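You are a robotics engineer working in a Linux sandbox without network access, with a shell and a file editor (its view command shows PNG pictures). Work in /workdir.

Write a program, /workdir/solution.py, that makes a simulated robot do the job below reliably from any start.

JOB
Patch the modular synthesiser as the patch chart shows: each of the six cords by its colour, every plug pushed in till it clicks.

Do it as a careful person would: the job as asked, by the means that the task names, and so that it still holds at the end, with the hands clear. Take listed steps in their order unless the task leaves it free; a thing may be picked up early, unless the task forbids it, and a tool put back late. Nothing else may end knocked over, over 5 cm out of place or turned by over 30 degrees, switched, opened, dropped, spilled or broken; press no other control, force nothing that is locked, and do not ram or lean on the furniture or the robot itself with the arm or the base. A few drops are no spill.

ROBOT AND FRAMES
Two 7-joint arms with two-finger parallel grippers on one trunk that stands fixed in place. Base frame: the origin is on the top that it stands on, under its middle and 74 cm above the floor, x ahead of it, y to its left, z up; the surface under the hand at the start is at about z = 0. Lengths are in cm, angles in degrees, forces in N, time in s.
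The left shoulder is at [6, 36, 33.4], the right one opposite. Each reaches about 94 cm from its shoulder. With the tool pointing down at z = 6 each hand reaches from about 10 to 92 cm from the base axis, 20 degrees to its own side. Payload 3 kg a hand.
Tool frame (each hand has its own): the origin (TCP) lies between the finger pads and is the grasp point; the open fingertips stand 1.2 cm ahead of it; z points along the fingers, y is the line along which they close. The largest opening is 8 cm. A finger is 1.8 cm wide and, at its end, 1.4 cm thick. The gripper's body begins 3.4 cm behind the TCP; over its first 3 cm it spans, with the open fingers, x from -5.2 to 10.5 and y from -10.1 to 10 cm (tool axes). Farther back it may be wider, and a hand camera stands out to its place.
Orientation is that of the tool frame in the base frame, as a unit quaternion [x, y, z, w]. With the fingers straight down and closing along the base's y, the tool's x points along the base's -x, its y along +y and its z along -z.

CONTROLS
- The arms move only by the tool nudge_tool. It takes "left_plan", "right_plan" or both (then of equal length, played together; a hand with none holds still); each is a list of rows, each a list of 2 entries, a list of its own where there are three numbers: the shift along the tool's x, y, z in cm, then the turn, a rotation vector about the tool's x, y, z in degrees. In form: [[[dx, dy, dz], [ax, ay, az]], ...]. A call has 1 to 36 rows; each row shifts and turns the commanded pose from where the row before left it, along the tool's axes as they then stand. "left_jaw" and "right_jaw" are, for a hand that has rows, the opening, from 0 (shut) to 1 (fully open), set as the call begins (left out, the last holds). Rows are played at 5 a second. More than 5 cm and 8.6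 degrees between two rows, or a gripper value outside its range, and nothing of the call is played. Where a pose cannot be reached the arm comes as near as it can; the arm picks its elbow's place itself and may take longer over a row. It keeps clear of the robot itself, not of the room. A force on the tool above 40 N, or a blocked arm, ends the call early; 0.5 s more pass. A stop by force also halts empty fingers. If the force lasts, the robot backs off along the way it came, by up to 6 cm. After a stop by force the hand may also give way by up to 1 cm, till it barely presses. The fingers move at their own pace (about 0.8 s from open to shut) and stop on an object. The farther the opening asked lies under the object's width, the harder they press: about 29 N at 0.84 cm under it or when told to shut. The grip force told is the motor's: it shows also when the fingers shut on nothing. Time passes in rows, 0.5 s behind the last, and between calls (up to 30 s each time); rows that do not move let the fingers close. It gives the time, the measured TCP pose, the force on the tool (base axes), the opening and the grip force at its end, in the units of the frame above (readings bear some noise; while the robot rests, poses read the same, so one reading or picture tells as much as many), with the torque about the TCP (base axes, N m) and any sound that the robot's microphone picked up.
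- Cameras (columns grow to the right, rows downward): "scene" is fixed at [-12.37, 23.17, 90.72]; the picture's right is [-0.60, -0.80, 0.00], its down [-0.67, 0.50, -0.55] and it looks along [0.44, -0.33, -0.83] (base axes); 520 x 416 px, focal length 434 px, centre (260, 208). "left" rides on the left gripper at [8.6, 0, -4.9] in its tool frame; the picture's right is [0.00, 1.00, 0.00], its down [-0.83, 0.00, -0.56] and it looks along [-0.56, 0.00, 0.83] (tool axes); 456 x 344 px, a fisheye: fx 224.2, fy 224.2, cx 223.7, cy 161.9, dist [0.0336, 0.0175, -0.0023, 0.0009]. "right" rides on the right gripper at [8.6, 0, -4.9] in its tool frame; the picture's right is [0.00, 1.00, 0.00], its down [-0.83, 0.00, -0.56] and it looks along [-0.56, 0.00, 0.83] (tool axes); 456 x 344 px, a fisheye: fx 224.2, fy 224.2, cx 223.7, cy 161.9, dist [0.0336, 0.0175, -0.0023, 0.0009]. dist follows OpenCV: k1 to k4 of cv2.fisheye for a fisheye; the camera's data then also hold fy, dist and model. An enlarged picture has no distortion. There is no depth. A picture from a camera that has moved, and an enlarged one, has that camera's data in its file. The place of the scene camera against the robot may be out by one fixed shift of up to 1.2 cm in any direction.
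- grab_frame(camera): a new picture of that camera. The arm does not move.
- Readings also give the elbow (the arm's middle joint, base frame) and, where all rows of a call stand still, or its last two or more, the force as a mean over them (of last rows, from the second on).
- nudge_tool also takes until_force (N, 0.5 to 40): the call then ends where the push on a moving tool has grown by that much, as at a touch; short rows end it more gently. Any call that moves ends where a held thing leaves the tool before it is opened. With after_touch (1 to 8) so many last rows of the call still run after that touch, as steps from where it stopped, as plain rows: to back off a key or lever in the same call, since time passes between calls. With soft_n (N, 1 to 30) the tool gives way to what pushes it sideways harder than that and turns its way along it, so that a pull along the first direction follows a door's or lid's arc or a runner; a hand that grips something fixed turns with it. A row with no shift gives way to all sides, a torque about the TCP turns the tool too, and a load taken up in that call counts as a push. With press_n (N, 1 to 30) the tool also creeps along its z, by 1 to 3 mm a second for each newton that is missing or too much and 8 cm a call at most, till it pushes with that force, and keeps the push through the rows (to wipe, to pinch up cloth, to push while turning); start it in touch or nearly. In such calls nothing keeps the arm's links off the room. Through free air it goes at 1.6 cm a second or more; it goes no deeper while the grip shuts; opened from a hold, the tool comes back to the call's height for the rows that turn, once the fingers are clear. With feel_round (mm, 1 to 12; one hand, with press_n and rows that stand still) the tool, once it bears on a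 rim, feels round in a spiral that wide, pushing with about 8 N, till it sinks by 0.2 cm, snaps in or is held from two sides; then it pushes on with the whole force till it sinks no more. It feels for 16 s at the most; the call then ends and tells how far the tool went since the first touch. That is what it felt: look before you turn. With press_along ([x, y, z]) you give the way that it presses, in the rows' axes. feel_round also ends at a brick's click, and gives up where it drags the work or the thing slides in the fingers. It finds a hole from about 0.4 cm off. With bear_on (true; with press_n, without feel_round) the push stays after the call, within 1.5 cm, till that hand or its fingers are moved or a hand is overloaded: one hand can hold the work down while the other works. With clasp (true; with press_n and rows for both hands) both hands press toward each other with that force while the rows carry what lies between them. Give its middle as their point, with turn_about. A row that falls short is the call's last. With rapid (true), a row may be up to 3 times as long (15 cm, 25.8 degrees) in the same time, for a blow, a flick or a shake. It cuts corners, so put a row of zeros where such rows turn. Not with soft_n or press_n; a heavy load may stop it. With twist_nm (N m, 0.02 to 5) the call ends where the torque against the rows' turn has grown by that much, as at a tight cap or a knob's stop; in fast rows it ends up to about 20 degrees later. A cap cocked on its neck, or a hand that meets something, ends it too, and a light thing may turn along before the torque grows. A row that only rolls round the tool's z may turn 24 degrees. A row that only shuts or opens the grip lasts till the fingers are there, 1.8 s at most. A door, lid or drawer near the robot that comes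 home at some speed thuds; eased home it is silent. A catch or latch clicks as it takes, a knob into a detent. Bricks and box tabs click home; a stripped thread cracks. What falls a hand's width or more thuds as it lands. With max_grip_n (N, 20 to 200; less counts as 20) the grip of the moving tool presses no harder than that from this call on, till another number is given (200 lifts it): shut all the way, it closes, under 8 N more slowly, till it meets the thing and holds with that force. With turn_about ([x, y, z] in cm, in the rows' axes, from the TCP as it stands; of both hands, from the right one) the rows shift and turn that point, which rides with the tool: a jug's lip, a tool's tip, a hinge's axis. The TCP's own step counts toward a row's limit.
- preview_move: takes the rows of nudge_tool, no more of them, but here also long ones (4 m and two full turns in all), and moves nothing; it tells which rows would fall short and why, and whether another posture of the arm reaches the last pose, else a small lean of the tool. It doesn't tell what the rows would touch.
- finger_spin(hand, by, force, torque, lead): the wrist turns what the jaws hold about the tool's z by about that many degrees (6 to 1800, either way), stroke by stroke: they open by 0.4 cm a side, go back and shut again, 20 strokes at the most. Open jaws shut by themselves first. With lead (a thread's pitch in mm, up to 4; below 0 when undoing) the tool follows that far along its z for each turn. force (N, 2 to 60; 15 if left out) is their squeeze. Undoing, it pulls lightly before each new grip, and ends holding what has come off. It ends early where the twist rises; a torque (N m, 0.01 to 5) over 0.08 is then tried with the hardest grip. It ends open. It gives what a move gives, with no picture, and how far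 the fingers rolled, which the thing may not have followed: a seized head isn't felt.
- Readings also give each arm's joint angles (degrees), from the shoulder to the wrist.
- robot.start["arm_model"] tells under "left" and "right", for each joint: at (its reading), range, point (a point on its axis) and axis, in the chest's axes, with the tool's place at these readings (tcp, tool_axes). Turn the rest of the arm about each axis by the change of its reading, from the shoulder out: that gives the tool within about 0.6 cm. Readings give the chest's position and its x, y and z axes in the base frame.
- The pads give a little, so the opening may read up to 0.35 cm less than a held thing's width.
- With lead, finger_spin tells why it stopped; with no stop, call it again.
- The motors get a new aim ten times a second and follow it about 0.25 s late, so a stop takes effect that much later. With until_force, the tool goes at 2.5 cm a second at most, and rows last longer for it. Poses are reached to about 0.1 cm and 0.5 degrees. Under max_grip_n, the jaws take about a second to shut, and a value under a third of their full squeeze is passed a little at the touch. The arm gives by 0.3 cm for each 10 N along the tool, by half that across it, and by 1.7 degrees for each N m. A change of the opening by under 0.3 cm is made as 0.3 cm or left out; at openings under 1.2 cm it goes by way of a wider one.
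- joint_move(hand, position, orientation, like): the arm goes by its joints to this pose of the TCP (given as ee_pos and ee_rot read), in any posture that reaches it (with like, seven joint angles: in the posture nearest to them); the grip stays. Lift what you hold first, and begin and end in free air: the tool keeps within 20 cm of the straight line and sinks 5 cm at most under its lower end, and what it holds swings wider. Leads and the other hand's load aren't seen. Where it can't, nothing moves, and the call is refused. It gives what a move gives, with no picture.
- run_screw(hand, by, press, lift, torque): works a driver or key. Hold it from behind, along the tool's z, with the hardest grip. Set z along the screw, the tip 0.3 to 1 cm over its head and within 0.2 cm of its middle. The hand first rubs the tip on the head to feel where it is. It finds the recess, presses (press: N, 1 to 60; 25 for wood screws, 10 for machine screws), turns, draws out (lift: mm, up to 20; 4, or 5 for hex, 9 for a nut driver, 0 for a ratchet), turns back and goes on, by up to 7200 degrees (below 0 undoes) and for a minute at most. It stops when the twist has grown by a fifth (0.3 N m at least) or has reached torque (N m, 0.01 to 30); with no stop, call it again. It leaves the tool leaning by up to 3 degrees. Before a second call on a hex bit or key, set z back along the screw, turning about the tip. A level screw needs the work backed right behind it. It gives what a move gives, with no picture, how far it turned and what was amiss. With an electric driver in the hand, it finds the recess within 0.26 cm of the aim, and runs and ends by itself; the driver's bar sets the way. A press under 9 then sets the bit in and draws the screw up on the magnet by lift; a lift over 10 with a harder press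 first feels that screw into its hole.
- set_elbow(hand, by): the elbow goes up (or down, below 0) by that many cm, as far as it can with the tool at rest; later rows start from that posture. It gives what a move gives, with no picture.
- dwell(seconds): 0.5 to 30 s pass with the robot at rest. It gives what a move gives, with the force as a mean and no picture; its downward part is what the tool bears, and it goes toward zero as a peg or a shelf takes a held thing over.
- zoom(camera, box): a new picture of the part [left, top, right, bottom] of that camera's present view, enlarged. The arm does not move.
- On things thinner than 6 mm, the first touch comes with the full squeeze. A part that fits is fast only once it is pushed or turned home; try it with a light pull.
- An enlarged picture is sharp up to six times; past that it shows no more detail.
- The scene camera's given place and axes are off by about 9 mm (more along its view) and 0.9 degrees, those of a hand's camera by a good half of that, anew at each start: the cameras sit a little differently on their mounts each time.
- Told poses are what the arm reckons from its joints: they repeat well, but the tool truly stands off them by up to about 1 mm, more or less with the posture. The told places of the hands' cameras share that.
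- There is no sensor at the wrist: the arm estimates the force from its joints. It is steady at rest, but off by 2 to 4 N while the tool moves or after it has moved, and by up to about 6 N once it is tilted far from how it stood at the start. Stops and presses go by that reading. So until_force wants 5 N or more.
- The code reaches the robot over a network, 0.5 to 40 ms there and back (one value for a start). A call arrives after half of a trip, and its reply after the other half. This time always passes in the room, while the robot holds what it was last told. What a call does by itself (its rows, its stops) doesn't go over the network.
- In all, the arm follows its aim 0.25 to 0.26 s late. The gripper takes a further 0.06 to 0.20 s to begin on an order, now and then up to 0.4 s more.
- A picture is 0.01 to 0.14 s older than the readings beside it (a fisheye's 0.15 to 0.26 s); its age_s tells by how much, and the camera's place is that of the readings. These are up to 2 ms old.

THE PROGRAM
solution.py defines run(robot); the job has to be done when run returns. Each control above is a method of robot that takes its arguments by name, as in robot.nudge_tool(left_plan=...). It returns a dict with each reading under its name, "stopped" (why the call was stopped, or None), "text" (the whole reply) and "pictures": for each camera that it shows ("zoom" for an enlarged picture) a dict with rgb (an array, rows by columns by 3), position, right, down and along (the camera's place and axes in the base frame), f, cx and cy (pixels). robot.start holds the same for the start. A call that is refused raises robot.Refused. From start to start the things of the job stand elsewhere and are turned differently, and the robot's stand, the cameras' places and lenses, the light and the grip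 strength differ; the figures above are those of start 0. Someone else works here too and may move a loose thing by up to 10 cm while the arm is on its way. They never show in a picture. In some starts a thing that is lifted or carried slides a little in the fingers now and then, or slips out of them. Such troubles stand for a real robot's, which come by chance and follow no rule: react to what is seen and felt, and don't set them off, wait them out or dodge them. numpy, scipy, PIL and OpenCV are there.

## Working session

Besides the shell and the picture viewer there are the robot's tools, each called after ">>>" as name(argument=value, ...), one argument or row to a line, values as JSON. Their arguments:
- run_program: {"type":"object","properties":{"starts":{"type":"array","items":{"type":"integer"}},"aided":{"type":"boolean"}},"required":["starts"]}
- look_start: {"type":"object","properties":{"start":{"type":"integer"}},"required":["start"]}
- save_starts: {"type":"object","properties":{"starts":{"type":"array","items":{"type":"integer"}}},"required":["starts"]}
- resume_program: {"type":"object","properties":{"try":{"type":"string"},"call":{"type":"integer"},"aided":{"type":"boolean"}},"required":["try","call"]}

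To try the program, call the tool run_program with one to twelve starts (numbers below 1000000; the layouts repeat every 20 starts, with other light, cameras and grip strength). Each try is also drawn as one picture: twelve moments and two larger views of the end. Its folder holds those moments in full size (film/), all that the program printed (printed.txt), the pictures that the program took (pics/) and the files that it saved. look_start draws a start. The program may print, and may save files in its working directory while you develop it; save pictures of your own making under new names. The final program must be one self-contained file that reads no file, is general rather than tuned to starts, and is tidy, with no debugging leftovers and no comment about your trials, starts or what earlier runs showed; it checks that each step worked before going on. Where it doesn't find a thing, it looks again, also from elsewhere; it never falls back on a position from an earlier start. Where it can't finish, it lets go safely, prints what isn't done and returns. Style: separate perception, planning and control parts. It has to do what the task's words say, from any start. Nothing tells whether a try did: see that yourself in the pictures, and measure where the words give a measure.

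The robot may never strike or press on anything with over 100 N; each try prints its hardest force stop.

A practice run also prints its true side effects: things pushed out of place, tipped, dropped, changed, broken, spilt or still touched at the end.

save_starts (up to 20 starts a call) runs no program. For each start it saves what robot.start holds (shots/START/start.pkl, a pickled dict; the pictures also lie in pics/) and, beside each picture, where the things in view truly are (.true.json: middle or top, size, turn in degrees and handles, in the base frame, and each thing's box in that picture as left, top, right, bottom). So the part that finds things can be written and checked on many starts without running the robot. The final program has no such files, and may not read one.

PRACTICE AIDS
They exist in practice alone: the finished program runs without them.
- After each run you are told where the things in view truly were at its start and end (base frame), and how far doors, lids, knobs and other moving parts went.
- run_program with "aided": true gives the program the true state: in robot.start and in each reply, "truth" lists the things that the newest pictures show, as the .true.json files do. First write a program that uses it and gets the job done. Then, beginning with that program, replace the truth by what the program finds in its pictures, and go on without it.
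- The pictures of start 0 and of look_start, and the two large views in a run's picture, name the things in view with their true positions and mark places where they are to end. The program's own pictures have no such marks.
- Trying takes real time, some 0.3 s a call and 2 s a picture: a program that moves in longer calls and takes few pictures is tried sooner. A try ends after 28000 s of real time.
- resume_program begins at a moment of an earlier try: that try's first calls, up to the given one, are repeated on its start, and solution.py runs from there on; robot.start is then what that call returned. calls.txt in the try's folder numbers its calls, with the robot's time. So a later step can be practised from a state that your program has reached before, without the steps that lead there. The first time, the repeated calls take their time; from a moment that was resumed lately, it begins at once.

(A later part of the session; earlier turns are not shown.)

```bash
cd /workdir; cat dev/src/50_task.py | head -520
```

```text
def in_tool(view, tool):
    """A view with its camera given in a tool's frame."""
    return view.placed(inverse(tool) @ view.pose)


class Job:
    """Leads the robot through the job and keeps what is known of it."""

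    def __init__(self, robot):
        self.rig, self.motion = Rig(robot), Motion(robot.start)
        self.world, self.planner, self.troubles = self.motion.world, None, (Mishap, robot.Refused)
        self.panels, self.patch = {}, {}
        self.seated, self.hints, self.held, self.pulled = {}, {}, None, 0
        self.seen, self.failures = dict.fromkeys(CORD_COLOURS, UNSEEN), {colour: [] for colour in CORD_COLOURS}

    # ---------------------------------------------------------------------------- getting about

    def follow(self, hand, joints, pose=None, rule=None):
        """Takes an arm to a posture by a free way; False if none is found."""
        rig = self.rig
        ways = (self.motion.route(hand, rig.joints(hand), joints, rig.width(hand), rig.postures(), rule) for _ in range(3))
        way = next(filter(None, ways), None)
        if way is None:
            log('   NOWAY', hand, rig.joints(hand).tolist(), joints.round(1).tolist(), rig.joints(OTHER[hand]).tolist())  #DBG
            return False
        poses = self.motion.arms[hand].forward(np.array(way))[0]
        if pose is not None:
            poses[-1] = pose
        for pose, joints in zip(poses, way):
            self.swing(hand, pose, joints)
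        return True

    def travel(self, hand, joints, pose=None, rule=None):
        """The same, but it has to arrive; the other arm makes room if need be, unless it holds something."""
        other_is_free = not self.held or self.held[0] == hand
        if not (self.follow(hand, joints, pose, rule)
                or other_is_free and self.follow(OTHER[hand], PARKED[OTHER[hand]]) and self.follow(hand, joints, pose, rule)):
            raise Mishap(f"no free way for the {hand} arm")

    def swing(self, hand, pose, joints, halvings=3):
        """A joint move; one that the robot refuses is halved, and its last bit is made on a straight line."""
        rig = self.rig
        if rig.swing(hand, pose, joints):
            return
        if not halvings:
            self.motion.shunned[hand].append(joints)
            return rig.move(hand, pose, step=2.0)
        middle = (rig.joints(hand) + joints) / 2
        self.swing(hand, self.motion.arms[hand].forward(middle[None])[0][0], middle, halvings - 1)
        self.swing(hand, pose, joints, halvings - 1)

    def lift(self, hand, *targets):
        """Leads a hand gently up through targets; where a cord catches it, slips out sideways and goes on from there."""
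        rig = self.rig
        if not rig.go(hand, *targets, step=1.0, until_force=TUG):
            return
        for x, y in ((0, 0), (-7, 0), (0, 8), (0, -16), (7, 8)):
            here = rig.pose(hand)
            log('   TUG', hand, origin(here), rig.force(hand), x, y)  #DBG
            aside = lifted(here @ shift(x, y), here[2, 3] - 2)
            if (x or y) and aside[2, 3] > LOOP_HEIGHT and self.motion.fits(aside, PICK_OPENING):
                rig.go(hand, shift(z=-2) @ here, aside, step=1.0, until_force=TUG)
            if not rig.go(hand, lifted(rig.pose(hand), targets[-1][2, 3]), targets[-1], step=1.0, until_force=TUG):
                return
        raise Mishap(f"a cord holds the {hand} hand back")

    def rise(self, hand, height=OUT_OF_LOOPS):
        if self.rig.pose(hand)[2, 3] < height - 1:
            self.lift(hand, lifted(self.rig.pose(hand), height))

    def enter(self, chain, rule=None):
        self.travel(chain.hand, chain.joints[0], chain.poses[0], rule)

    def park(self, hand):
        if np.abs(self.rig.joints(hand) - PARKED[hand]).max() > 5:
            self.travel(hand, PARKED[hand])

    def viewpoint(self, hand, target, distance, direction=UP, spread=15):
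        rig = self.rig
        return self.motion.viewpoint(hand, rig.mount(hand), np.asarray(target, float), distance, direction, spread, rig.postures())

    def watch(self, target, distance, direction=UP, spread=15):
        """Brings whichever camera can do it best to look at a target, and returns its hand."""
        for _ in range(2):
            chain = min((self.viewpoint(hand, target, distance, direction, spread) for hand in HANDS),
                        key=lambda chain: chain.cost)
            if chain.cost < 6:
                break
            for hand in HANDS:
                self.park(hand)
        if np.isinf(chain.cost):
            raise Mishap("no camera can get there")
        self.enter(chain)
        return chain.hand

    # ---------------------------------------------------------------------------- the survey

    def survey(self):
        """Finds the synthesiser, the chart and the cords, and calibrates both cameras on the jacks."""
        rig, world = self.rig, self.world
        for hand in HANDS:
            rig.move(hand, lifted(rig.pose(hand), max(HANGING, rig.pose(hand)[2, 3])), step=4.5, opening=8)
        extents = [self.motion.arms[hand].spheres(rig.joints(hand)[None], 8) for hand in HANDS]
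        left, right = (max(FENCE_LEAST, (abs(centres[0, :, 1]) + radii)[BELOW_ELBOW].max() + 1) for centres, radii in extents)
        world.fence(left, -right)
        world.put("unseen things", shift(40), (25, 90, 14))
        world.put("unseen chart", shift(68), (22, 90, 31))
        panel, chart = self.find_furniture()
        middle = origin(panel)[1]
        world.drop("unseen")
        world.fence(max(FENCE_LEAST, middle + FENCE_ASIDE), min(-FENCE_LEAST, middle - FENCE_ASIDE))
        self.put_synth(panel)
        self.put_chart(chart)
        for side in (1, -1):
            world.put(f"unseen corner {side}", panel @ shift(44, side * 61), (25, 25, 7))
        for hand, side in zip(HANDS, (1, -1)):
            for x in (-16, 6):
                self.spot(hand, carry(panel, (x, side * 30, -PANEL_HEIGHT)), 17)
        for hand in HANDS:
            self.park(OTHER[hand])
            self.calibrate(hand)
        self.put_synth(self.panels["left"])
        self.read(chart)

    def find_furniture(self):
        rig, views, panel, chart = self.rig, [], None, None
        for x, y in ((28, 30), (34, 14), (24, 40)):
            for hand, side in zip(HANDS, (1, -1)):
                chain = self.viewpoint(hand, (x, side * y, 0), 52)
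                if np.isfinite(chain.cost):
                    self.enter(chain)
            for hand in HANDS:
                views.append(rig.look(hand, tag='survey'))
                rig.casts[hand] = colour_cast(views[-1], plane(np.eye(4), np.arange(10, 55), np.arange(-45, 45)))
            panel, chart = find_panel(views), find_chart(views)
            if panel is not None and chart is not None:
                return panel, chart
        raise Mishap("the synthesiser or its chart is not to be seen")

    def put_synth(self, panel):
        self.world.put("synth case", panel @ shift(z=-PANEL_HEIGHT / 2), CASE_HALF + (PANEL_HEIGHT / 2 + 0.3,))
        self.world.put("synth knobs", panel @ shift(KNOB_ROW), (1.3, MODULE_MIDDLES[0] + 1.3, 1.9))
        self.planner = Planner(self.motion, panel)

    def put_chart(self, chart):
        self.world.put("chart", chart @ shift(CHART_HEIGHT / 2, 0, -3), (CHART_HEIGHT / 2, CHART_HALF_WIDTH, 3), 1.5)

    def calibrate(self, hand):
        """Looks at the jacks with the hand rolled and shifted, to learn how its camera really sits."""
        rig, panel = self.rig, self.planner.panel
        for _ in range(3):
            y, yaw, side = self.motion.rng.uniform([-12, -180, -1], [12, 180, 1], (150, 3)).T
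            base, aside = (panel @ shift(-2, y + sign * 6.5 * np.sign(side), 11) @ turn("z", yaw) @ DOWNWARD for sign in (1, -1))
            poses = [base @ turn("z", roll) for roll in (-75, 0, 75)] + [aside @ turn("z", 20)]
            chain = self.motion.best(hand, poses, abs(y + 6.5 * np.sign(side)) / 12, 8, rig.joints(hand))
            if np.isinf(chain.cost):
                continue
            self.enter(chain)
            views = []
            for pose in chain.poses:
                if views:
                    rig.move(hand, pose)
                views.append(rig.look(hand, origin(lifted(pose, PANEL_HEIGHT)), 12, tag='cal'))
            found = calibrate(views, panel)
            if found:
                rig.corrections[hand], self.panels[hand] = found
                return
        raise Mishap(f"the {hand} camera could not be calibrated")

    def read(self, chart):
        """Reads from the chart which jacks each cord joins."""
        for distance, aside in ((42, 0), (36, 0.35), (46, -0.35), (34, 0)):
            target = carry(chart, (17, 0, 0))
            hand = self.watch(target, distance, chart[:3, 2] + 0.3 * UP + aside * chart[:3, 1])
            view = self.rig.look(hand, target, 24, tag='chart')
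            found = find_chart([view])
            if found is not None:
                chart = refine_chart(view, found)[0]
                self.patch = read_chart(view, chart) or {}
                if self.patch:
                    log('patch', self.patch)  #DBG
                    return self.put_chart(chart)
        raise Mishap("the chart could not be read")

    # ---------------------------------------------------------------------------- finding plugs

    def table_points(self, middle, radius):
        """A raster of places round a point where a plug could lie."""
        span = np.arange(-radius, radius, 0.2)
        points = plane(shift(middle[0], middle[1], BARREL_RADIUS), span, span).reshape(-1, 3)
        return points[self.world.distance(points, ("table", "fence", "unseen")) > 0.5]

    def spot(self, hand, middle, radius):
        """Notes the plugs and cords that a hand's camera sees lying round a point."""
        view, points = self.rig.look(hand, middle, radius, tag='spot'), self.table_points(middle, 1.2 * radius)

        def merged(found, known, apart):
            found = found[self.motion.in_sight(view.eye, origin(found), {})]
            kept = (length(origin(known) - middle) > 0.7 * radius) & (nearest(origin(known), origin(found)) > apart)
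            return np.concatenate([found, known[kept]])

        for colour, known in self.seen.items():
            self.seen[colour] = Seen(*map(merged, look_for_cord(view, colour, points), known, (2.5, 1.5, 1.5, 1.5)))
        log('  known', {c: ([(origin(p)[:2].round(1).tolist(), round(float(heading(p[:3, 2])))) for p in s.plugs], len(s.pieces), len(s.marks), len(s.blobs)) for c, s in self.seen.items()})  #DBG

    def forget(self, colour, place):
        """Drops what was seen of a cord, but for a place at which to look for it."""
        self.seen[colour], self.hints[colour] = UNSEEN, place * [1, 1, 0]

    def locate(self, colour):
        """Looks for a cord's plugs where it was last; failing that, along the cord or all over the table."""
        seen, zones = self.seen[colour], list(carry(self.planner.panel, [(x, y, -PANEL_HEIGHT) for x, y in SEARCH_ZONES]))
        places = [origin(poses).mean(0) for poses in (seen.plugs[:len(self.open_jacks(colour))], seen.pieces) if len(poses)]
        self.forget(colour, np.mean(places, 0) if places else self.hints.get(colour, zones[0]))
        zones = sorted(zones + [self.hints[colour]], key=lambda zone: length(zone - self.hints[colour]))
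        followed = 0
        while zones and not len(self.seen[colour].plugs) and followed < 2:
            places = origin(self.seen[colour].pieces)
            if len(places):
                zone = places[length(places - places.mean(0)).argmax()] if followed else places.mean(0)
                followed += 1
            else:
                zone = zones.pop(0)
            try:
                self.spot(self.watch(zone, 40), zone, 17)
            except Mishap as mishap:
                self.report("Looking for the cord", mishap)

    def open_jacks(self, colour):
        return [jack for jack in self.patch.get(colour, (None, None)) if jack not in self.seated]

    def scene(self, colour):
        """What the planner has to know for one cord."""
        def gathered(part, colours):
            return origin(np.concatenate([getattr(self.seen[name], part) for name in colours] + [UNSEEN.marks]))

        jacks, seen, others = self.open_jacks(colour), self.seen[colour], set(CORD_COLOURS) - {colour}
        anchor = next((self.planner.anchor(jack) for jack in self.patch[colour] if jack in self.seated), None)
        return Scene(seen._replace(plugs=seen.plugs[:len(jacks)]), jacks, anchor, self.seated, gathered("marks", others),
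                     gathered("marks", others & set(self.seated.values())), gathered("blobs", CORD_COLOURS),
                     self.failures[colour], self.rig.postures())

    # ---------------------------------------------------------------------------- picking up and laying down

    def sight(self, colour, hand, thing, grasp):
        """A close view of a plug or piece of cord, and where it lies by that view."""
        is_cord = grasp.part == "cord"
        middle = carry(thing, (0, 0, 0 if is_cord else -BARREL_LENGTH / 2))
        view, points = self.rig.look(hand, middle, 5.5, tag='pick'), self.table_points(middle, 4)
        if is_cord:
            pieces = find_cord(view, tint(view, colour), points - (BARREL_RADIUS - CORD_RADIUS) * UP)
            found = [frame(origin(piece), way * piece[:3, 2], UP) for piece in pieces for way in (1, -1)]
        else:
            found = find_plugs(view, tint(view, colour), points)
        found = [pose for pose in found if length(origin(pose) - origin(thing)) < 2.5 and pose[:3, 2] @ thing[:3, 2] > 0.88]
        if not found and not is_cord:
            found = [levelled(plug, grasp) for plug in search_plug([view], colour, thing)]
            log('  searched', search_plug.last, found and origin(found[0]))  #DBG
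        if not found:
            raise Mishap("it does not lie where it did")
        return view, min(found, key=lambda pose: length(origin(pose) - origin(thing)))

    def approach(self, colour, hand, grasp):
        """Looks at a thing sidelong and from close above; returns its pose, and the tool's for grasping it."""
        self.rig.note = dict(colour=colour, part=grasp.part, thing=grasp.thing)  #DBG
        first, thing = self.sight(colour, hand, grasp.thing, grasp)
        self.rig.move(hand, thing @ grasp.hold @ shift(z=-3.5), opening=grasp.opening)
        second, thing = self.sight(colour, hand, thing, grasp)
        if grasp.part == "cord":
            return thing, thing @ grasp.hold
        plug, share = fit_lying_plug([first, second], colour, thing)
        if share < 0.4:
            raise Mishap("it does not look like a plug from close by")
        level = levelled(plug, grasp)
        tool = lifted(level, BARREL_RADIUS) @ grasp.hold
        rise = level[2, 3] - BARREL_RADIUS
        rise = max(rise * (rise > 0.2), 0.2 * cord_under_fingers(second, tool, grasp.opening))
        log('  pick', colour, hand, origin(plug), 'pitch', np.degrees(np.arcsin(plug[2, 2])).round(1), 'rise', round(rise, 2), 'share', round(share, 2), 'vs planned', origin(plug) - origin(grasp.thing), true_plug(self.rig, colour, plug))  #DBG
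        return plug, shift(z=rise) @ tool

    def pick(self, colour, grasp, chain):
        """Picks up a lying plug or cord; returns its pose in the tool frame."""
        rig, hand = self.rig, chain.hand
        self.forget(colour, origin(grasp.thing))
        self.failures[colour].append(origin(grasp.thing @ grasp.hold))
        self.park(OTHER[hand])
        self.enter(chain)
        rig.move(hand, chain.poses[1])
        thing, tool = self.approach(colour, hand, grasp)
        rig.move(hand, tool @ shift(z=-1.8))
        rig.go(hand, tool, step=0.4, until_force=12)
        if length(origin(rig.pose(hand)) - origin(tool)) > 0.25:
            raise Mishap("something is in the way of the fingers")
        rig.grip(hand, 0)
        if not (self.grips(hand, grasp.part) or grasp.part == "sleeve" and self.grips(hand, "barrel")):
            raise Mishap("the fingers closed on something else")
        self.held, grip = (hand, grasp), squared_up(inverse(rig.pose(hand)) @ thing)
        self.lift(hand, tool @ shift(z=-2), *chain.poses[3:])
        self.failures[colour].pop()
        return grip

    def lower(self, chain):
        """Lets a hanging cord come to rest, then lays it down along a chain, but for its last step."""
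        self.rig.call("dwell", seconds=3)
        self.rig.move(chain.hand, *chain.poses[1:-1], step=1.5)

    def lay(self, colour, staging, anchor):
        """Lays the held cord out where its plug can be taken."""
        rig, (hand, grasp), down = self.rig, self.held, staging.poses[-1]
        self.enter(staging, leash(origin(rig.pose(hand)), anchor))
        self.forget(colour, origin(staging.poses[0] if grasp.part == "cord" else down))
        if anchor is None:
            self.lower(staging)
        else:
            rig.move(hand, *staging.poses[1:-1], step=1.0, until_force=TUG)
        rig.go(hand, shift(z=0.15) @ down, step=0.6, until_force=12)
        self.let_go(hand)
        self.rise(hand)

    def let_go(self, hand, opening=PICK_OPENING):
        self.rig.grip(hand, opening)
        self.held = None

    def grips(self, hand, part):
        """Whether a hand's opening fits that part of a cord."""
        least, most = GRIPPED[part]
        return least <= self.rig.width(hand) <= most

    def check_hold(self, hand):
        if not self.grips(hand, "barrel"):
            raise Mishap(f"the {hand} hand has lost the barrel")

    # ---------------------------------------------------------------------------- from hand to hand

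    def measure(self, colour, hand, views, grip, foreign=()):
        """The held plug's pose in the tool frame by views given in that frame, or as it was if they don't show it."""
        found, share = fit_plug(views, colour, grip, (0.2, 0.03, 0.35, 0.7, 7), self.rig.width(hand), foreign)
        log('  measured', colour, hand, 'change', origin(inverse(grip) @ found), rotation_vector(inverse(grip) @ found), round(share, 2), true_grip(self.rig, colour, hand, found))  #DBG
        return found if share > LEAST_SHARE else grip

    def loose_end(self, colour, hand, landing):
        """Looks for a cord's plug round the place where it was to come down; returns it in a list, None if out of sight."""
        goal = carry(landing, (0, 0, -BARREL_LENGTH / 2))
        side = unit(self.motion.arms[hand].shoulder - goal)
        chain = min((self.viewpoint(hand, goal, distance, UP + lean * side, 30) for distance, lean in ((38, 0), (48, 0.5), (60, 1))),
                    key=lambda chain: chain.cost + squared(length(origin(chain.poses[0]) - goal) - 35, 20))
        log('   tail view', round(chain.cost, 1), goal, origin(chain.poses[0]))  #DBG
        if np.isinf(chain.cost):
            return None
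        self.enter(chain)
        self.rig.note = dict(colour=colour, landing=landing)  #DBG
        view = self.rig.look(hand, goal, 15, tag='tail')
        return find_plugs(view, tint(view, colour), self.table_points(goal, 15))[:1]

    def land(self, colour, plan, scene, idle):
        """Lays down the loose end of the held cord, and anew while the other hand sees that it can't be taken there."""
        offer, taker, planner = plan.offer, plan.take.hand, self.planner
        self.forget(colour, origin(plan.landing))
        for leeway in (0, 2, 4):
            self.lower(offer)
            self.check_hold(offer.hand)
            ends = self.loose_end(colour, taker, plan.landing)
            log('  tail', colour, 'planned', origin(plan.landing), heading(plan.landing[:3, 2]).round(), None if ends is None else (origin(ends), heading(ends[:, :3, 2]).round()), true_plug(self.rig, colour, plan.landing))  #DBG
            if ends is None:
                return
            if len(ends) and planner.will_do(ends[0], plan, scene, leeway + idle):
                return self.forget(colour, origin(ends[0]))
            self.park(taker)
            self.lift(offer.hand, *offer.poses[-3::-1])
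            offer = planner.relaying(offer, origin(ends[0]) - origin(plan.landing) if len(ends) else planner.short(plan.landing))
            log('RELAY', colour, origin(offer.poses[0]) - origin(plan.offer.poses[0]), self.rig.state['time_s'])  #DBG
            self.rig.move(offer.hand, offer.poses[0], step=1.5)
        if idle < 3:
            raise Mishap("its loose end does not come to lie well")
        self.lower(offer)

    def hand_over(self, colour, plan, grip):
        """Passes the plug to the other hand; returns its pose in that hand's frame."""
        rig, giver, taker = self.rig, plan.offer.hand, plan.take.hand
        self.check_hold(giver)
        rig.grip(taker, TAKE_OPENING)
        self.enter(plan.take)
        tool = rig.pose(giver)
        middle = carry(tool @ grip, (0, 0, -1))
        rig.note = dict(colour=colour, holder=giver, grip=grip)  #DBG
        views = [in_tool(rig.look(taker, middle, 3, tag='offer'), tool)]
        rig.move(taker, plan.take.poses[1])
        views += [in_tool(rig.look(hand, middle, 3, tag='offer'), tool) for hand in (taker, giver)]
        self.check_hold(giver)
        grip = self.measure(colour, giver, views, grip, (0, 1))
        slide, pitch = origin(plan.grasp.hold @ grip)[2], rotation_vector(GIVE @ grip)[1]
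        log('  offered', origin(GIVE @ grip), round(pitch, 1))  #DBG
        if abs(slide) > 0.65 or not -34 < pitch < 24:
            raise Mishap("the plug sits badly in the fingers")
        aim = grip @ shift(z=-PAD_MIDDLE) @ turn("y", np.clip(pitch, -8, 14) - pitch) @ shift(z=PAD_MIDDLE - slide)
        line_up, take = (tool @ aim @ plan.grasp.hold @ inverse(plan.offer.poses[-2]) @ pose for pose in plan.take.poses[2:4])
        rig.move(taker, between(*plan.take.poses[:2], 0.5), line_up, step=1.5)
        # Fingers that close on those of the giver try again a little farther back.
        for take in take @ shift(z=np.array([0, -0.17, -0.34])):
            rig.move(taker, take, step=0.7, until_force=14, opening=TAKE_OPENING)
            if rig.grip(taker, 0) <= GRIPPED["barrel"][1]:
                break
        self.check_hold(taker)
        grip = squared_up(inverse(rig.pose(taker)) @ tool @ grip)
        self.let_go(giver, 3)
        self.held = (taker, Grasp(None, SLANTING))
        rig.move(giver, plan.offer.poses[-1], step=1.5)
        rig.note = dict(colour=colour, holder=taker, grip=grip)  #DBG
        views = []
        for pose in (take @ turn("z", -ROLL), take @ turn("z", ROLL)):
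            rig.move(taker, pose)
            views.append(in_tool(rig.look(giver, carry(pose @ grip, (0, 0, -1)), 3, tag='held'), rig.pose(taker)))
        views.append(in_tool(rig.look(taker, carry(pose @ grip, (0, 0, -1)), 3, tag='held'), rig.pose(taker)))
        self.check_hold(taker)
        grip = self.measure(colour, taker, views, grip, (0, 1))
        log('  held', origin(grip), rotation_vector(grip))  #DBG
        rig.move(taker, take)
        self.park(giver)
        return grip

    # ---------------------------------------------------------------------------- at the jack

    def aim(self, hand, jack, facing):
        """For a hand that hovers over a jack: the pose of a plug at home in it, with its x axis facing the given way."""
        panel = self.panels[hand]
        view = self.rig.look(hand, carry(panel, JACKS[jack]) + 1.5 * UP, 5.5, tag='aim')
        panel, shows = refine_panel(view, panel, jack, self.seated)
        log('  aim', jack, shows)  #DBG
        self.last_view = view  #DBG
        return frame(carry(panel, JACKS[jack]), -UP, facing)

    def insert(self, colour, hand, jack, grip, facing):
        """Puts the held plug into the jack and pushes it home; where it doesn't click, clears the way and tries again."""
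        rig = self.rig
        seat = frame(carry(self.panels[hand], JACKS[jack]), -UP, facing) @ inverse(grip)
        rig.move(hand, shift(z=6) @ seat, step=2.5)
        rig.move(hand, shift(z=AIM_HEIGHT) @ seat, step=1.2, until_force=15)
        self.check_hold(hand)
        rig.note = dict(colour=colour, holder=hand, grip=grip, jack=jack, seated=dict(self.seated))  #DBG
        plug = self.aim(hand, jack, facing)
        self.measure(colour, hand, [in_tool(self.last_view, rig.pose(hand))], grip)  #DBG
        for reach in (0, 1.0, 1.6):
            if reach:
                self.sweep(hand, plug @ TAKE, reach)
            home = self.push_home(hand, plug, grip)
            log('  RESULT', colour, jack, hand, home, rig.state['time_s'])  #DBG
            if home:
                self.seat(jack, colour)
                self.rise(hand)
                return self.park(hand)
            self.draw_out(hand, shift(z=2 * CORD_RADIUS) @ plug @ TAKE)
            self.check_hold(hand)
            grip = inverse(TAKE)
        raise Mishap("the plug does not click")

    def seat(self, jack, colour):
        self.seated[jack] = colour
        self.world.put(f"plug {jack}", at(self.planner.mouth(jack) + 1.9 * UP), (0, 0, 1.6), BARREL_RADIUS)

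    def unseat(self, jack):
        del self.seated[jack]
        self.pulled += 1
        self.world.drop(f"plug {jack}")

    def push_home(self, hand, plug, grip):
        """Brings the held plug into its jack, pushes and lets go; tells whether it clicked."""
        rig, seat, clicks = self.rig, plug @ inverse(grip), self.rig.clicks
        self.find_hole(hand, seat)
        if rig.clicks == clicks:
            self.push(hand, seat, (14, 19, 24))
        if rig.clicks == clicks:
            self.depth(hand, seat)
        self.let_go(hand, LOOSE_OPENING)
        if rig.clicks == clicks:
            self.push_by_shoulder(hand, plug)
        if rig.clicks > clicks:
            self.press_on(hand)
        return rig.clicks > clicks

    def press_on(self, hand):
        """Takes a fresh hold of a plug that has clicked, and presses it the last bit of its way."""
        rig = self.rig
        rig.grip(hand, 0)
        if self.grips(hand, "barrel") or self.grips(hand, "sleeve"):
            rig.press(hand, 18)
            rig.press(hand, 4)
        rig.grip(hand, LOOSE_OPENING)

    def depth(self, hand, seat):
        """How far the pin is in its jack, as long as the plug stands upright in it."""
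        offset = origin(self.rig.pose(hand)) - origin(seat)
        log('  peck', offset[2].round(2), offset[:2], self.rig.force(hand))  #DBG
        if length(offset[:2]) > 0.55 and offset[2] < PIN_LENGTH - 0.3:
            raise Mishap("the plug keels over")
        return PIN_LENGTH - offset[2]

    def find_hole(self, hand, seat):
        """Lowers the pin gently into the jack; where it meets the rim, feels round for the hole."""
        rig = self.rig
        for x, feel in ((0, 3), (0.3, 5), (-0.3, 5)):
            rig.go(hand, shift(z=PIN_LENGTH + 0.6) @ seat @ shift(x), step=0.5)
            rig.go(hand, shift(z=PIN_LENGTH - 0.8) @ seat @ shift(x), step=0.15, until_force=9)
            if self.depth(hand, seat) < 0.35:
                rig.press(hand, 11, feel)
            if self.depth(hand, seat) > 0.35:
                return
            self.check_hold(hand)
        raise Mishap("the pin does not find the hole")

    def push(self, hand, seat, forces):
        """Pushes harder and harder, at last feeling round, till the plug clicks or the fingers slide on past it."""
        rig, clicks = self.rig, self.rig.clicks
        for force, feel in [(force, None) for force in forces] + [(forces[-1], 2)]:
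            rig.press(hand, force, feel)
            if rig.clicks > clicks or rig.pose(hand)[2, 3] < seat[2, 3] - 0.25:
                break
        log('  push', rig.clicks > clicks, rig.force(hand), origin(rig.pose(hand)) - origin(seat))  #DBG
        rig.press(hand, 4)
```

```bash
cd /workdir; sed -n 520,770p dev/src/50_task.py; cat dev/src/40_ctrl.py
```

```text
        rig.press(hand, 4)

    def push_by_shoulder(self, hand, plug):
        """Pushes a plug by its sleeve, where the fingertips can't slide past the barrel; False if no plug stands there."""
        rig, seat = self.rig, plug @ shift(z=-BARREL_LENGTH - FINGERTIP)
        rig.move(hand, shift(z=0.8) @ seat, step=1.0, until_force=15)
        width = rig.grip(hand, 0)
        if self.grips(hand, "sleeve"):
            self.push(hand, seat, (14, 20, 25, 29))
        rig.grip(hand, LOOSE_OPENING)
        return width > GRIPPED["sleeve"][0]

    def take_standing(self, hand, tool):
        """Closes the fingers where the barrel of a plug should stand in its jack; tells whether they find one."""
        self.rig.move(hand, tool, step=0.7, until_force=15)
        return self.rig.grip(hand, 0) > GRIPPED["barrel"][0]

    def draw_out(self, hand, tool):
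        """Pulls a plug out of its jack, if the fingers find one."""
        rig = self.rig
        if self.take_standing(hand, tool):
            self.check_hold(hand)
            if rig.go(hand, shift(z=AIM_HEIGHT) @ tool, step=0.15, until_force=32):
                raise Mishap("the plug does not come out")
            self.check_hold(hand)
            self.held = (hand, Grasp(None, SLANTING))

    def sweep(self, hand, seat, reach):
        """Strokes outward from a jack with the held plug's pin, to push away a cord that lies under the barrel."""
        low = shift(z=PIN_LENGTH + 0.1) @ seat
        for angle in np.arange(0, 360, 60):
            self.rig.go(hand, low, at(carry(turn("z", angle), (reach, 0, 0))) @ low, step=0.4, until_force=8)
        self.rig.go(hand, shift(z=0.5) @ low, step=0.4)

    def reach_plug(self, jack, cord_way):
        """Brings an open hand over a plug that should be in its jack; returns the hand and the plug's pose."""
        chain = min((self.planner.insertion(hand, jack, cord_way, self.seated, astride=True) for hand in HANDS),
                    key=lambda chain: chain.cost)
        if np.isinf(chain.cost):
            raise Mishap(f"no hand can reach {jack}")
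        self.park(OTHER[chain.hand])
        self.enter(chain)
        self.rig.move(chain.hand, shift(z=4.5) @ chain.poses[-1], opening=PICK_OPENING)
        return chain.hand, self.aim(chain.hand, jack, chain.poses[-1][:3, 0])

    def unplug(self, colour):
        """Pulls out the one plug of a cord whose other end is out of reach, and lays it down."""
        jack = next(jack for jack in self.patch[colour] if jack in self.seated)
        log('UNPLUG', colour, jack)  #DBG
        self.failures[colour].append(self.hints[colour])
        self.forget(colour, self.hints[colour])
        hand, plug = self.reach_plug(jack, unit((self.hints[colour] - self.planner.mouth(jack)) * [1, 1, 0]))
        self.draw_out(hand, plug @ TAKE)
        self.unseat(jack)
        self.recover(colour)

    # ---------------------------------------------------------------------------- when a step fails

    def report(self, what, mishap):
        log('MISHAP', what, mishap, self.rig.state['time_s'])  #DBG
        if 1: return  #DBG
        print(f"{what}: {mishap}.")

    def back_off(self, hand):
        """Opens a hand that carries nothing, and draws it back from whatever it is close to."""
        rig = self.rig
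        rig.grip(hand, max(rig.width(hand), PICK_OPENING))
        place = origin(rig.pose(hand))
        if self.world.distance(place) < 6 or length(place - origin(rig.pose(OTHER[hand]))) < 9:
            rig.go(hand, rig.pose(hand) @ shift(z=-7), step=1.5, until_force=15)
        if place[2] < OVER_PLUGS + 1 and rig.pose(hand)[2, 2] < -0.5:
            self.rise(hand)

    def put_down(self, colour):
        """Lifts what a hand holds clear and lays it out on the table."""
        rig, (hand, grasp), scene = self.rig, self.held, self.scene(colour)
        if not self.grips(hand, grasp.part):
            grasp = Grasp(None, shift(x=2) @ GIVE)
        self.park(OTHER[hand])
        self.rise(hand, HANGING if scene.anchor is None else OVER_PLUGS)
        if scene.anchor is not None:
            self.lift(hand, slackened(rig.pose(hand), scene.anchor))
            self.rise(hand, OVER_PLUGS + 4)
        staging = self.planner.staging(hand, grasp, rig.joints(hand), scene, EASY)
        if np.isinf(staging.cost):
            raise Mishap("there is no place to lay the cord")
        self.lay(colour, staging, scene.anchor)

    def abandon(self, colour):
        """Lets go of a cord where the hand is, as low as it gets."""
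        rig, hand = self.rig, self.held[0]
        if rig.width(hand) > EMPTY:
            rig.go(hand, lifted(rig.pose(hand), 3), step=1.0, until_force=TUG)
        self.forget(colour, origin(rig.pose(hand)))
        self.let_go(hand)

    def recover(self, colour):
        """Leaves both hands empty and clear, with the cord on the table if a hand still has it."""
        for attempt in range(4):
            try:
                if self.held and (attempt > 1 or self.rig.width(self.held[0]) <= EMPTY):
                    self.abandon(colour)
                for hand in HANDS:
                    if not self.held or self.held[0] != hand:
                        self.back_off(hand)
                return self.held and self.put_down(colour)
            except self.troubles as mishap:
                self.report("Getting clear", mishap)

    # ---------------------------------------------------------------------------- the job

    def carry_out(self, colour, plan, scene, idle):
        """Takes a plug from the table through both hands into its jack."""
        rig, giver, taker = self.rig, plan.offer.hand, plan.take.hand
        grip = self.pick(colour, plan.grasp, plan.pick)
        self.enter(plan.offer, leash(origin(rig.pose(giver)), scene.anchor))
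        if scene.anchor is None:
            self.land(colour, plan, scene, idle)
        grip = self.hand_over(colour, plan, grip)
        self.enter(plan.insertion, leash_to_jack(origin(rig.pose(taker)), scene.anchor, plan.landing))
        if scene.anchor is not None:
            rig.move(taker, plan.insertion.poses[1], step=1.0, until_force=TUG)
        self.insert(colour, taker, plan.jack, grip, plan.insertion.poses[-1][:3, 0])

    def advance(self, colour, idle):
        """One step with a cord: plugs in one end, or else gets it to lie where that can be done.

        The more steps have been idle, the more awkward a step may be before an easier way round is sought.
        """
        rig = self.rig  #DBG
        self.locate(colour)
        scene = self.scene(colour)
        for limit in (EASY + 1.5 * idle, UTMOST, UTMOST) if scene.anchor is None or idle < 5 else ():
            plan = self.planner.transfer(scene, min(limit, UTMOST))
            if plan is not None:
                log('PLAN', colour, round(plan.cost, 1), plan.pick.hand, plan.jack, rig.state['time_s'], '' if plan.landing is None else (origin(plan.landing), heading(plan.landing[:3, 2]).round()))  #DBG
                return self.carry_out(colour, plan, scene, idle)
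            plan = self.planner.restaging(scene, min(limit + 2, UTMOST))
            if plan is not None:
                log('RESTAGE', colour, rig.state['time_s'])  #DBG
                self.pick(colour, *plan[:2])
                return self.lay(colour, plan[2], scene.anchor)
        if scene.anchor is None:
            raise Impasse("no hand can take it")
        self.unplug(colour)

    def connect(self, colour, steps):
        """Works on a cord till both its plugs are in, for so many steps at most."""
        idle = impasses = 0
        for _ in range(steps):
            left = self.open_jacks(colour)
            if not left or impasses == 3:
                return
            try:
                self.advance(colour, idle)
            except self.troubles as mishap:
                impasses += isinstance(mishap, Impasse)
                self.report(f"The {colour} cord", mishap)
                self.recover(colour)
            idle = idle + 1 if self.open_jacks(colour) == left else 0

    def doubtful(self):
        """The jacks in which the cameras don't plainly see the plug that should be there."""
        panel, covers, holes = self.planner.panel, dict.fromkeys(self.seated, 0.0), set()
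        for y, side in ((10, 0.3), (10, -0.4), (-10, 0.4), (-10, -0.3)):
            target = carry(panel, (-3, y, 1.5))
            try:
                hand = self.watch(target, 30, panel[:3, :3] @ (-0.7, side, 1), 20)
            except Mishap as mishap:
                self.report("Looking at the patch", mishap)
                continue
            self.rig.note = dict(seated=dict(self.seated), panel=self.panels[hand])  #DBG
            view = self.rig.look(hand, target, 12, tag='check')
            for jack, colour in self.seated.items():
                cover, hole = inspect_jack(view, self.panels[hand], jack, colour)
                covers[jack] = max(covers[jack], cover)
                holes |= {jack} if hole else set()
        log('CHECK', {j: round(float(c), 2) for j, c in covers.items()}, holes)  #DBG
        return [jack for jack, cover in covers.items() if cover < 0.35 or jack in holes]

    def feel_for(self, jack):
        """Presses a plug home if it is in its jack, and notes it if not."""
        clicks = self.rig.clicks
        hand, plug = self.reach_plug(jack, self.planner.panel[:3, 0])
        if self.push_by_shoulder(hand, plug) or self.take_standing(hand, plug @ TAKE):
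            self.press_on(hand)
            self.pulled += self.rig.clicks > clicks
        else:
            self.rig.grip(hand, LOOSE_OPENING)
            self.forget(self.seated[jack], self.planner.mouth(jack))
            self.unseat(jack)
        self.rise(hand)

    def inspect(self):
        """Looks over the patch and feels for each doubtful plug; for all of them, if more were heard coming out."""
        try:
            for jack in self.doubtful():
                self.feel_for(jack)
            for jack in list(self.seated)[::-1]:
                if self.rig.pops > self.pulled:
                    self.feel_for(jack)
            self.pulled = self.rig.pops
        except self.troubles as mishap:
            self.report("Checking the patch", mishap)
            self.recover(None)

    def withdraw(self):
        for hand in HANDS:
            try:
                self.park(hand)
            except self.troubles as mishap:
                self.report("Parking", mishap)

    def order(self):
        """The cords from the back row to the front, so that no loop falls over an open jack."""
        def key(colour):
            places = np.array([JACKS[jack] for jack in self.patch[colour]])
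            return -places[:, 0].sum(), np.ptp(places[:, 1])
        return sorted(self.patch, key=key)

    def undone(self):
        return [colour for colour in CORD_COLOURS if self.open_jacks(colour)]


GRIPPED = {"barrel": (0.92, 1.24), "sleeve": (0.48, 0.92), "cord": (-1, 0.7)}
EMPTY, PAD_MIDDLE, TUG, LEAST_SHARE = 0.03, 1.85, 11.0, 0.45
SEARCH_ZONES = ((-16, 30), (6, 32), (-16, -30), (6, -32), (-20, 0), (-5, 48), (-5, -48), (14, 0))


def run(robot):
    job = Job(robot)
    t0 = time.time()  #DBG
    try:
        job.survey()
    except job.troubles as mishap:
        job.report("Surveying the table", mishap)
    for steps in (9, 12, 12) if job.patch else ():
        for colour in job.order():
            job.connect(colour, steps)
            log('real', time.time() - t0)  #DBG
        job.inspect()
        if not job.undone():
            break
    job.withdraw()
    print("Not patched: " + ", ".join(job.undone()) if job.undone() else "All six cords are patched.")


# ======================================================================================
# Control
# ======================================================================================

STILL = [[0, 0, 0], [0, 0, 0]]


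class Rig:
    """The robot's arms, grippers and cameras, with its newest readings."""

    def __init__(self, robot):
        self.robot, self.state = robot, robot.start
        self.lenses, self.mounts = {}, {}
        for hand in HANDS:
            self.lenses[hand] = robot.start["pictures"].get(hand) or robot.grab_frame(camera=hand)["pictures"][hand]
            self.mounts[hand] = inverse(self.pose(hand)) @ told_pose(self.lenses[hand])
        self.corrections = {hand: np.eye(4) for hand in HANDS}
        self.casts = {camera: np.zeros(2) for camera in HANDS + ("scene",)}
        self.aims = {hand: self.pose(hand) for hand in HANDS}
        self.settled, self.clicks, self.pops = False, 0, 0
        self.shots = 0  #DBG

    def pose(self, hand):
        pose = at(self.state[f"{hand}_ee_pos"])
        pose[:3, :3] = Rotation.from_quat(self.state[f"{hand}_ee_rot"]).as_matrix()
        return pose

    def joints(self, hand):
        return np.array(self.state[f"{hand}_joint angles"])

    def postures(self):
        return {hand: self.joints(hand) for hand in HANDS}

    def width(self, hand):
        return self.state[f"{hand}_width"]

    def force(self, hand):
        return np.array(self.state[f"{hand}_force"])

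    def mount(self, hand):
        return self.mounts[hand] @ self.corrections[hand]

    def call(self, control, **arguments):
        self.state = getattr(self.robot, control)(**arguments)
        self.settled = control == "dwell"
        sounds = self.state["text"].partition("heard:")[2].partition("\n")[0]
        self.clicks += "snap" in sounds or "click" in sounds
        self.pops += sounds.count("pop")
        extra = [l for l in self.state['text'].split('\n') if not l.startswith(('left_', 'right_', 'chest', 'time_s', 'left joints', 'right joints', 'left ', 'right '))]  #DBG
        for h in HANDS:  #DBG
            if h + '_plan' in arguments or arguments.get('hand') == h: log(f"   t={self.state['time_s']} {control} {h} p {origin(self.pose(h))} F {self.force(h)} w {self.width(h)} q {self.joints(h).round().astype(int)}", self.state['stopped'] or '', extra or '')  #DBG
        return self.state

    def play(self, hand, rows, opening=None, **options):
        """Plays rows; returns why they stopped early, if they did."""
        if opening is not None:
            options[f"{hand}_jaw"] = float(np.clip(opening / 8, 0, 1))
        for first in range(0, len(rows), 36):
            if self.call("nudge_tool", **{f"{hand}_plan": rows[first:first + 36]}, **options)["stopped"]:
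                break
        return self.state["stopped"]

    def go(self, hand, *targets, step=3.0, loaded=False, **options):
        """Leads the tool through targets on straight lines; returns why it stopped early, if it did.

        A `loaded` arm gives, so then the way starts from where the tool was last sent, not from where it stands.
        """
        rows, here = [], self.aims[hand] if loaded else self.pose(hand)
        for target in targets:
            change = inverse(here) @ target
            way, twist = origin(change), rotation_vector(change)
            count = int(max(1, np.ceil(length(way) / step), np.ceil(length(twist) / 7.5)))
            rows += [[carry(spin(-twist * k / count), way / count).tolist(), (twist / count).tolist()] for k in range(count)]
            here = target
        stopped = self.play(hand, rows, **options)
        self.aims[hand] = self.pose(hand) if stopped else here
        return stopped

    def move(self, hand, *targets, **options):
        """A straight move through free air that has to arrive."""
        for _ in range(2):
            stopped = self.go(hand, *targets, **options)
            miss = inverse(self.pose(hand)) @ targets[-1]
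            if not stopped and length(origin(miss)) < 0.4 and length(rotation_vector(miss)) < 2.5:
                return
            if stopped or length(origin(miss)) > 2.5:
                break
            log('   MISS', origin(miss), rotation_vector(miss))  #DBG
            targets, options["loaded"] = targets[-1:], False
        raise Mishap(f"the {hand} hand fell short ({stopped or 'out of reach'})")

    def swing(self, hand, pose, joints):
        """A move by the joints to a pose, in about the given posture; False if the robot refuses it."""
        quaternion = Rotation.from_matrix(pose[:3, :3]).as_quat()
        try:
            self.call("joint_move", hand=hand, position=origin(pose).tolist(), orientation=quaternion.tolist(),
                      like=joints.tolist())
        except self.robot.Refused as refusal:  #DBG
            log('   REFUSED', hand, origin(pose), pose[:3, 2], joints.round(1).tolist(), 'from', self.joints(hand).tolist(), 'other', self.joints(OTHER[hand]).tolist(), refusal); return False  #DBG
        except self.robot.Refused:
            return False
        if np.abs(self.joints(hand) - joints).max() > 8: log('   POSTURE wanted', joints.round().astype(int))  #DBG
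        if self.state["stopped"] or length(origin(self.pose(hand)) - origin(pose)) > 1.5:
            raise Mishap(f"the {hand} arm was stopped ({self.state['stopped']})")
        return True

    def grip(self, hand, opening):
        """Sets the jaws and returns the opening they come to."""
        self.play(hand, [STILL] * 3, opening)
        return self.width(hand)

    def press(self, hand, force, feel=None):
        """Pushes straight down, either feeling round by so many mm or giving way sideways."""
        manner = dict(feel_round=feel) if feel else dict(soft_n=2)
        self.play(hand, [STILL] * 7, press_n=force, press_along=(-self.pose(hand)[2, :3]).tolist(), **manner)

    def settle(self):
        if not self.settled:
            self.call("dwell", seconds=0.5)

    def look(self, camera, target=None, radius=None, tag=''):
        """A picture, for a hand's camera enlarged round a target if one is given."""
        self.settle()
        if target is None:
            reply = self.robot.grab_frame(camera=camera)
            picture = reply["pictures"][camera]
        else:
            lens = View(self.lenses[camera]).placed(self.pose(camera) @ self.mount(camera))
            size = np.array(lens.rgb.shape[1::-1])
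            half = np.clip(lens.focal[0] * np.arctan2(radius, length(target - lens.eye)), 30, size[1] / 2)
            middle = np.clip(lens.project(target), half, size - half)
            reply = self.robot.zoom(camera=camera, box=[int(round(v)) for v in np.r_[middle - half, middle + half]])
            picture = reply["pictures"]["zoom"]
        view = View(picture, cast=self.casts[camera])
        if camera in HANDS:
            view = view.placed(view.pose @ self.corrections[camera])
        self.shots += 1  #DBG
        name = f'v{self.shots:03d}_{tag}_{camera}'  #DBG
        log('   shot', name)  #DBG
        pickle.dump(dict(picture=dict(picture), pose=view.pose, tools={h: self.pose(h) for h in HANDS}, joints={h: self.joints(h) for h in HANDS}, widths={h: self.width(h) for h in HANDS}, truth=reply.get('truth'), target=target, mounts=self.mounts, cast=view.cast, note=getattr(self, 'note', None)), open(name + '.pkl', 'wb'))  #DBG
        self.truth = reply.get('truth')  #DBG
        return view
def true_thing(rig, colour, near):  #DBG
    T = (rig.truth['things'] if isinstance(rig.truth, dict) else rig.truth) or []  #DBG
    return min((x for x in T if x['name'] == colour + ' patch plug'), key=lambda x: length(np.array(x['centre']) - near), default=None)  #DBG
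def true_plug(rig, colour, plug):  #DBG
    c = carry(plug, (0, 0, -1.2)); t = true_thing(rig, colour, c)  #DBG
    return '' if t is None else f"ERR {-carry(inverse(plug @ shift(z=-1.2)), t['centre'])} tilt {round(float(np.degrees(np.arccos(abs(plug[2, 2]))) - t['tilt']), 1)}"  #DBG
def true_grip(rig, colour, hand, grip):  #DBG
    return true_plug(rig, colour, rig.pose(hand) @ grip)  #DBG
```

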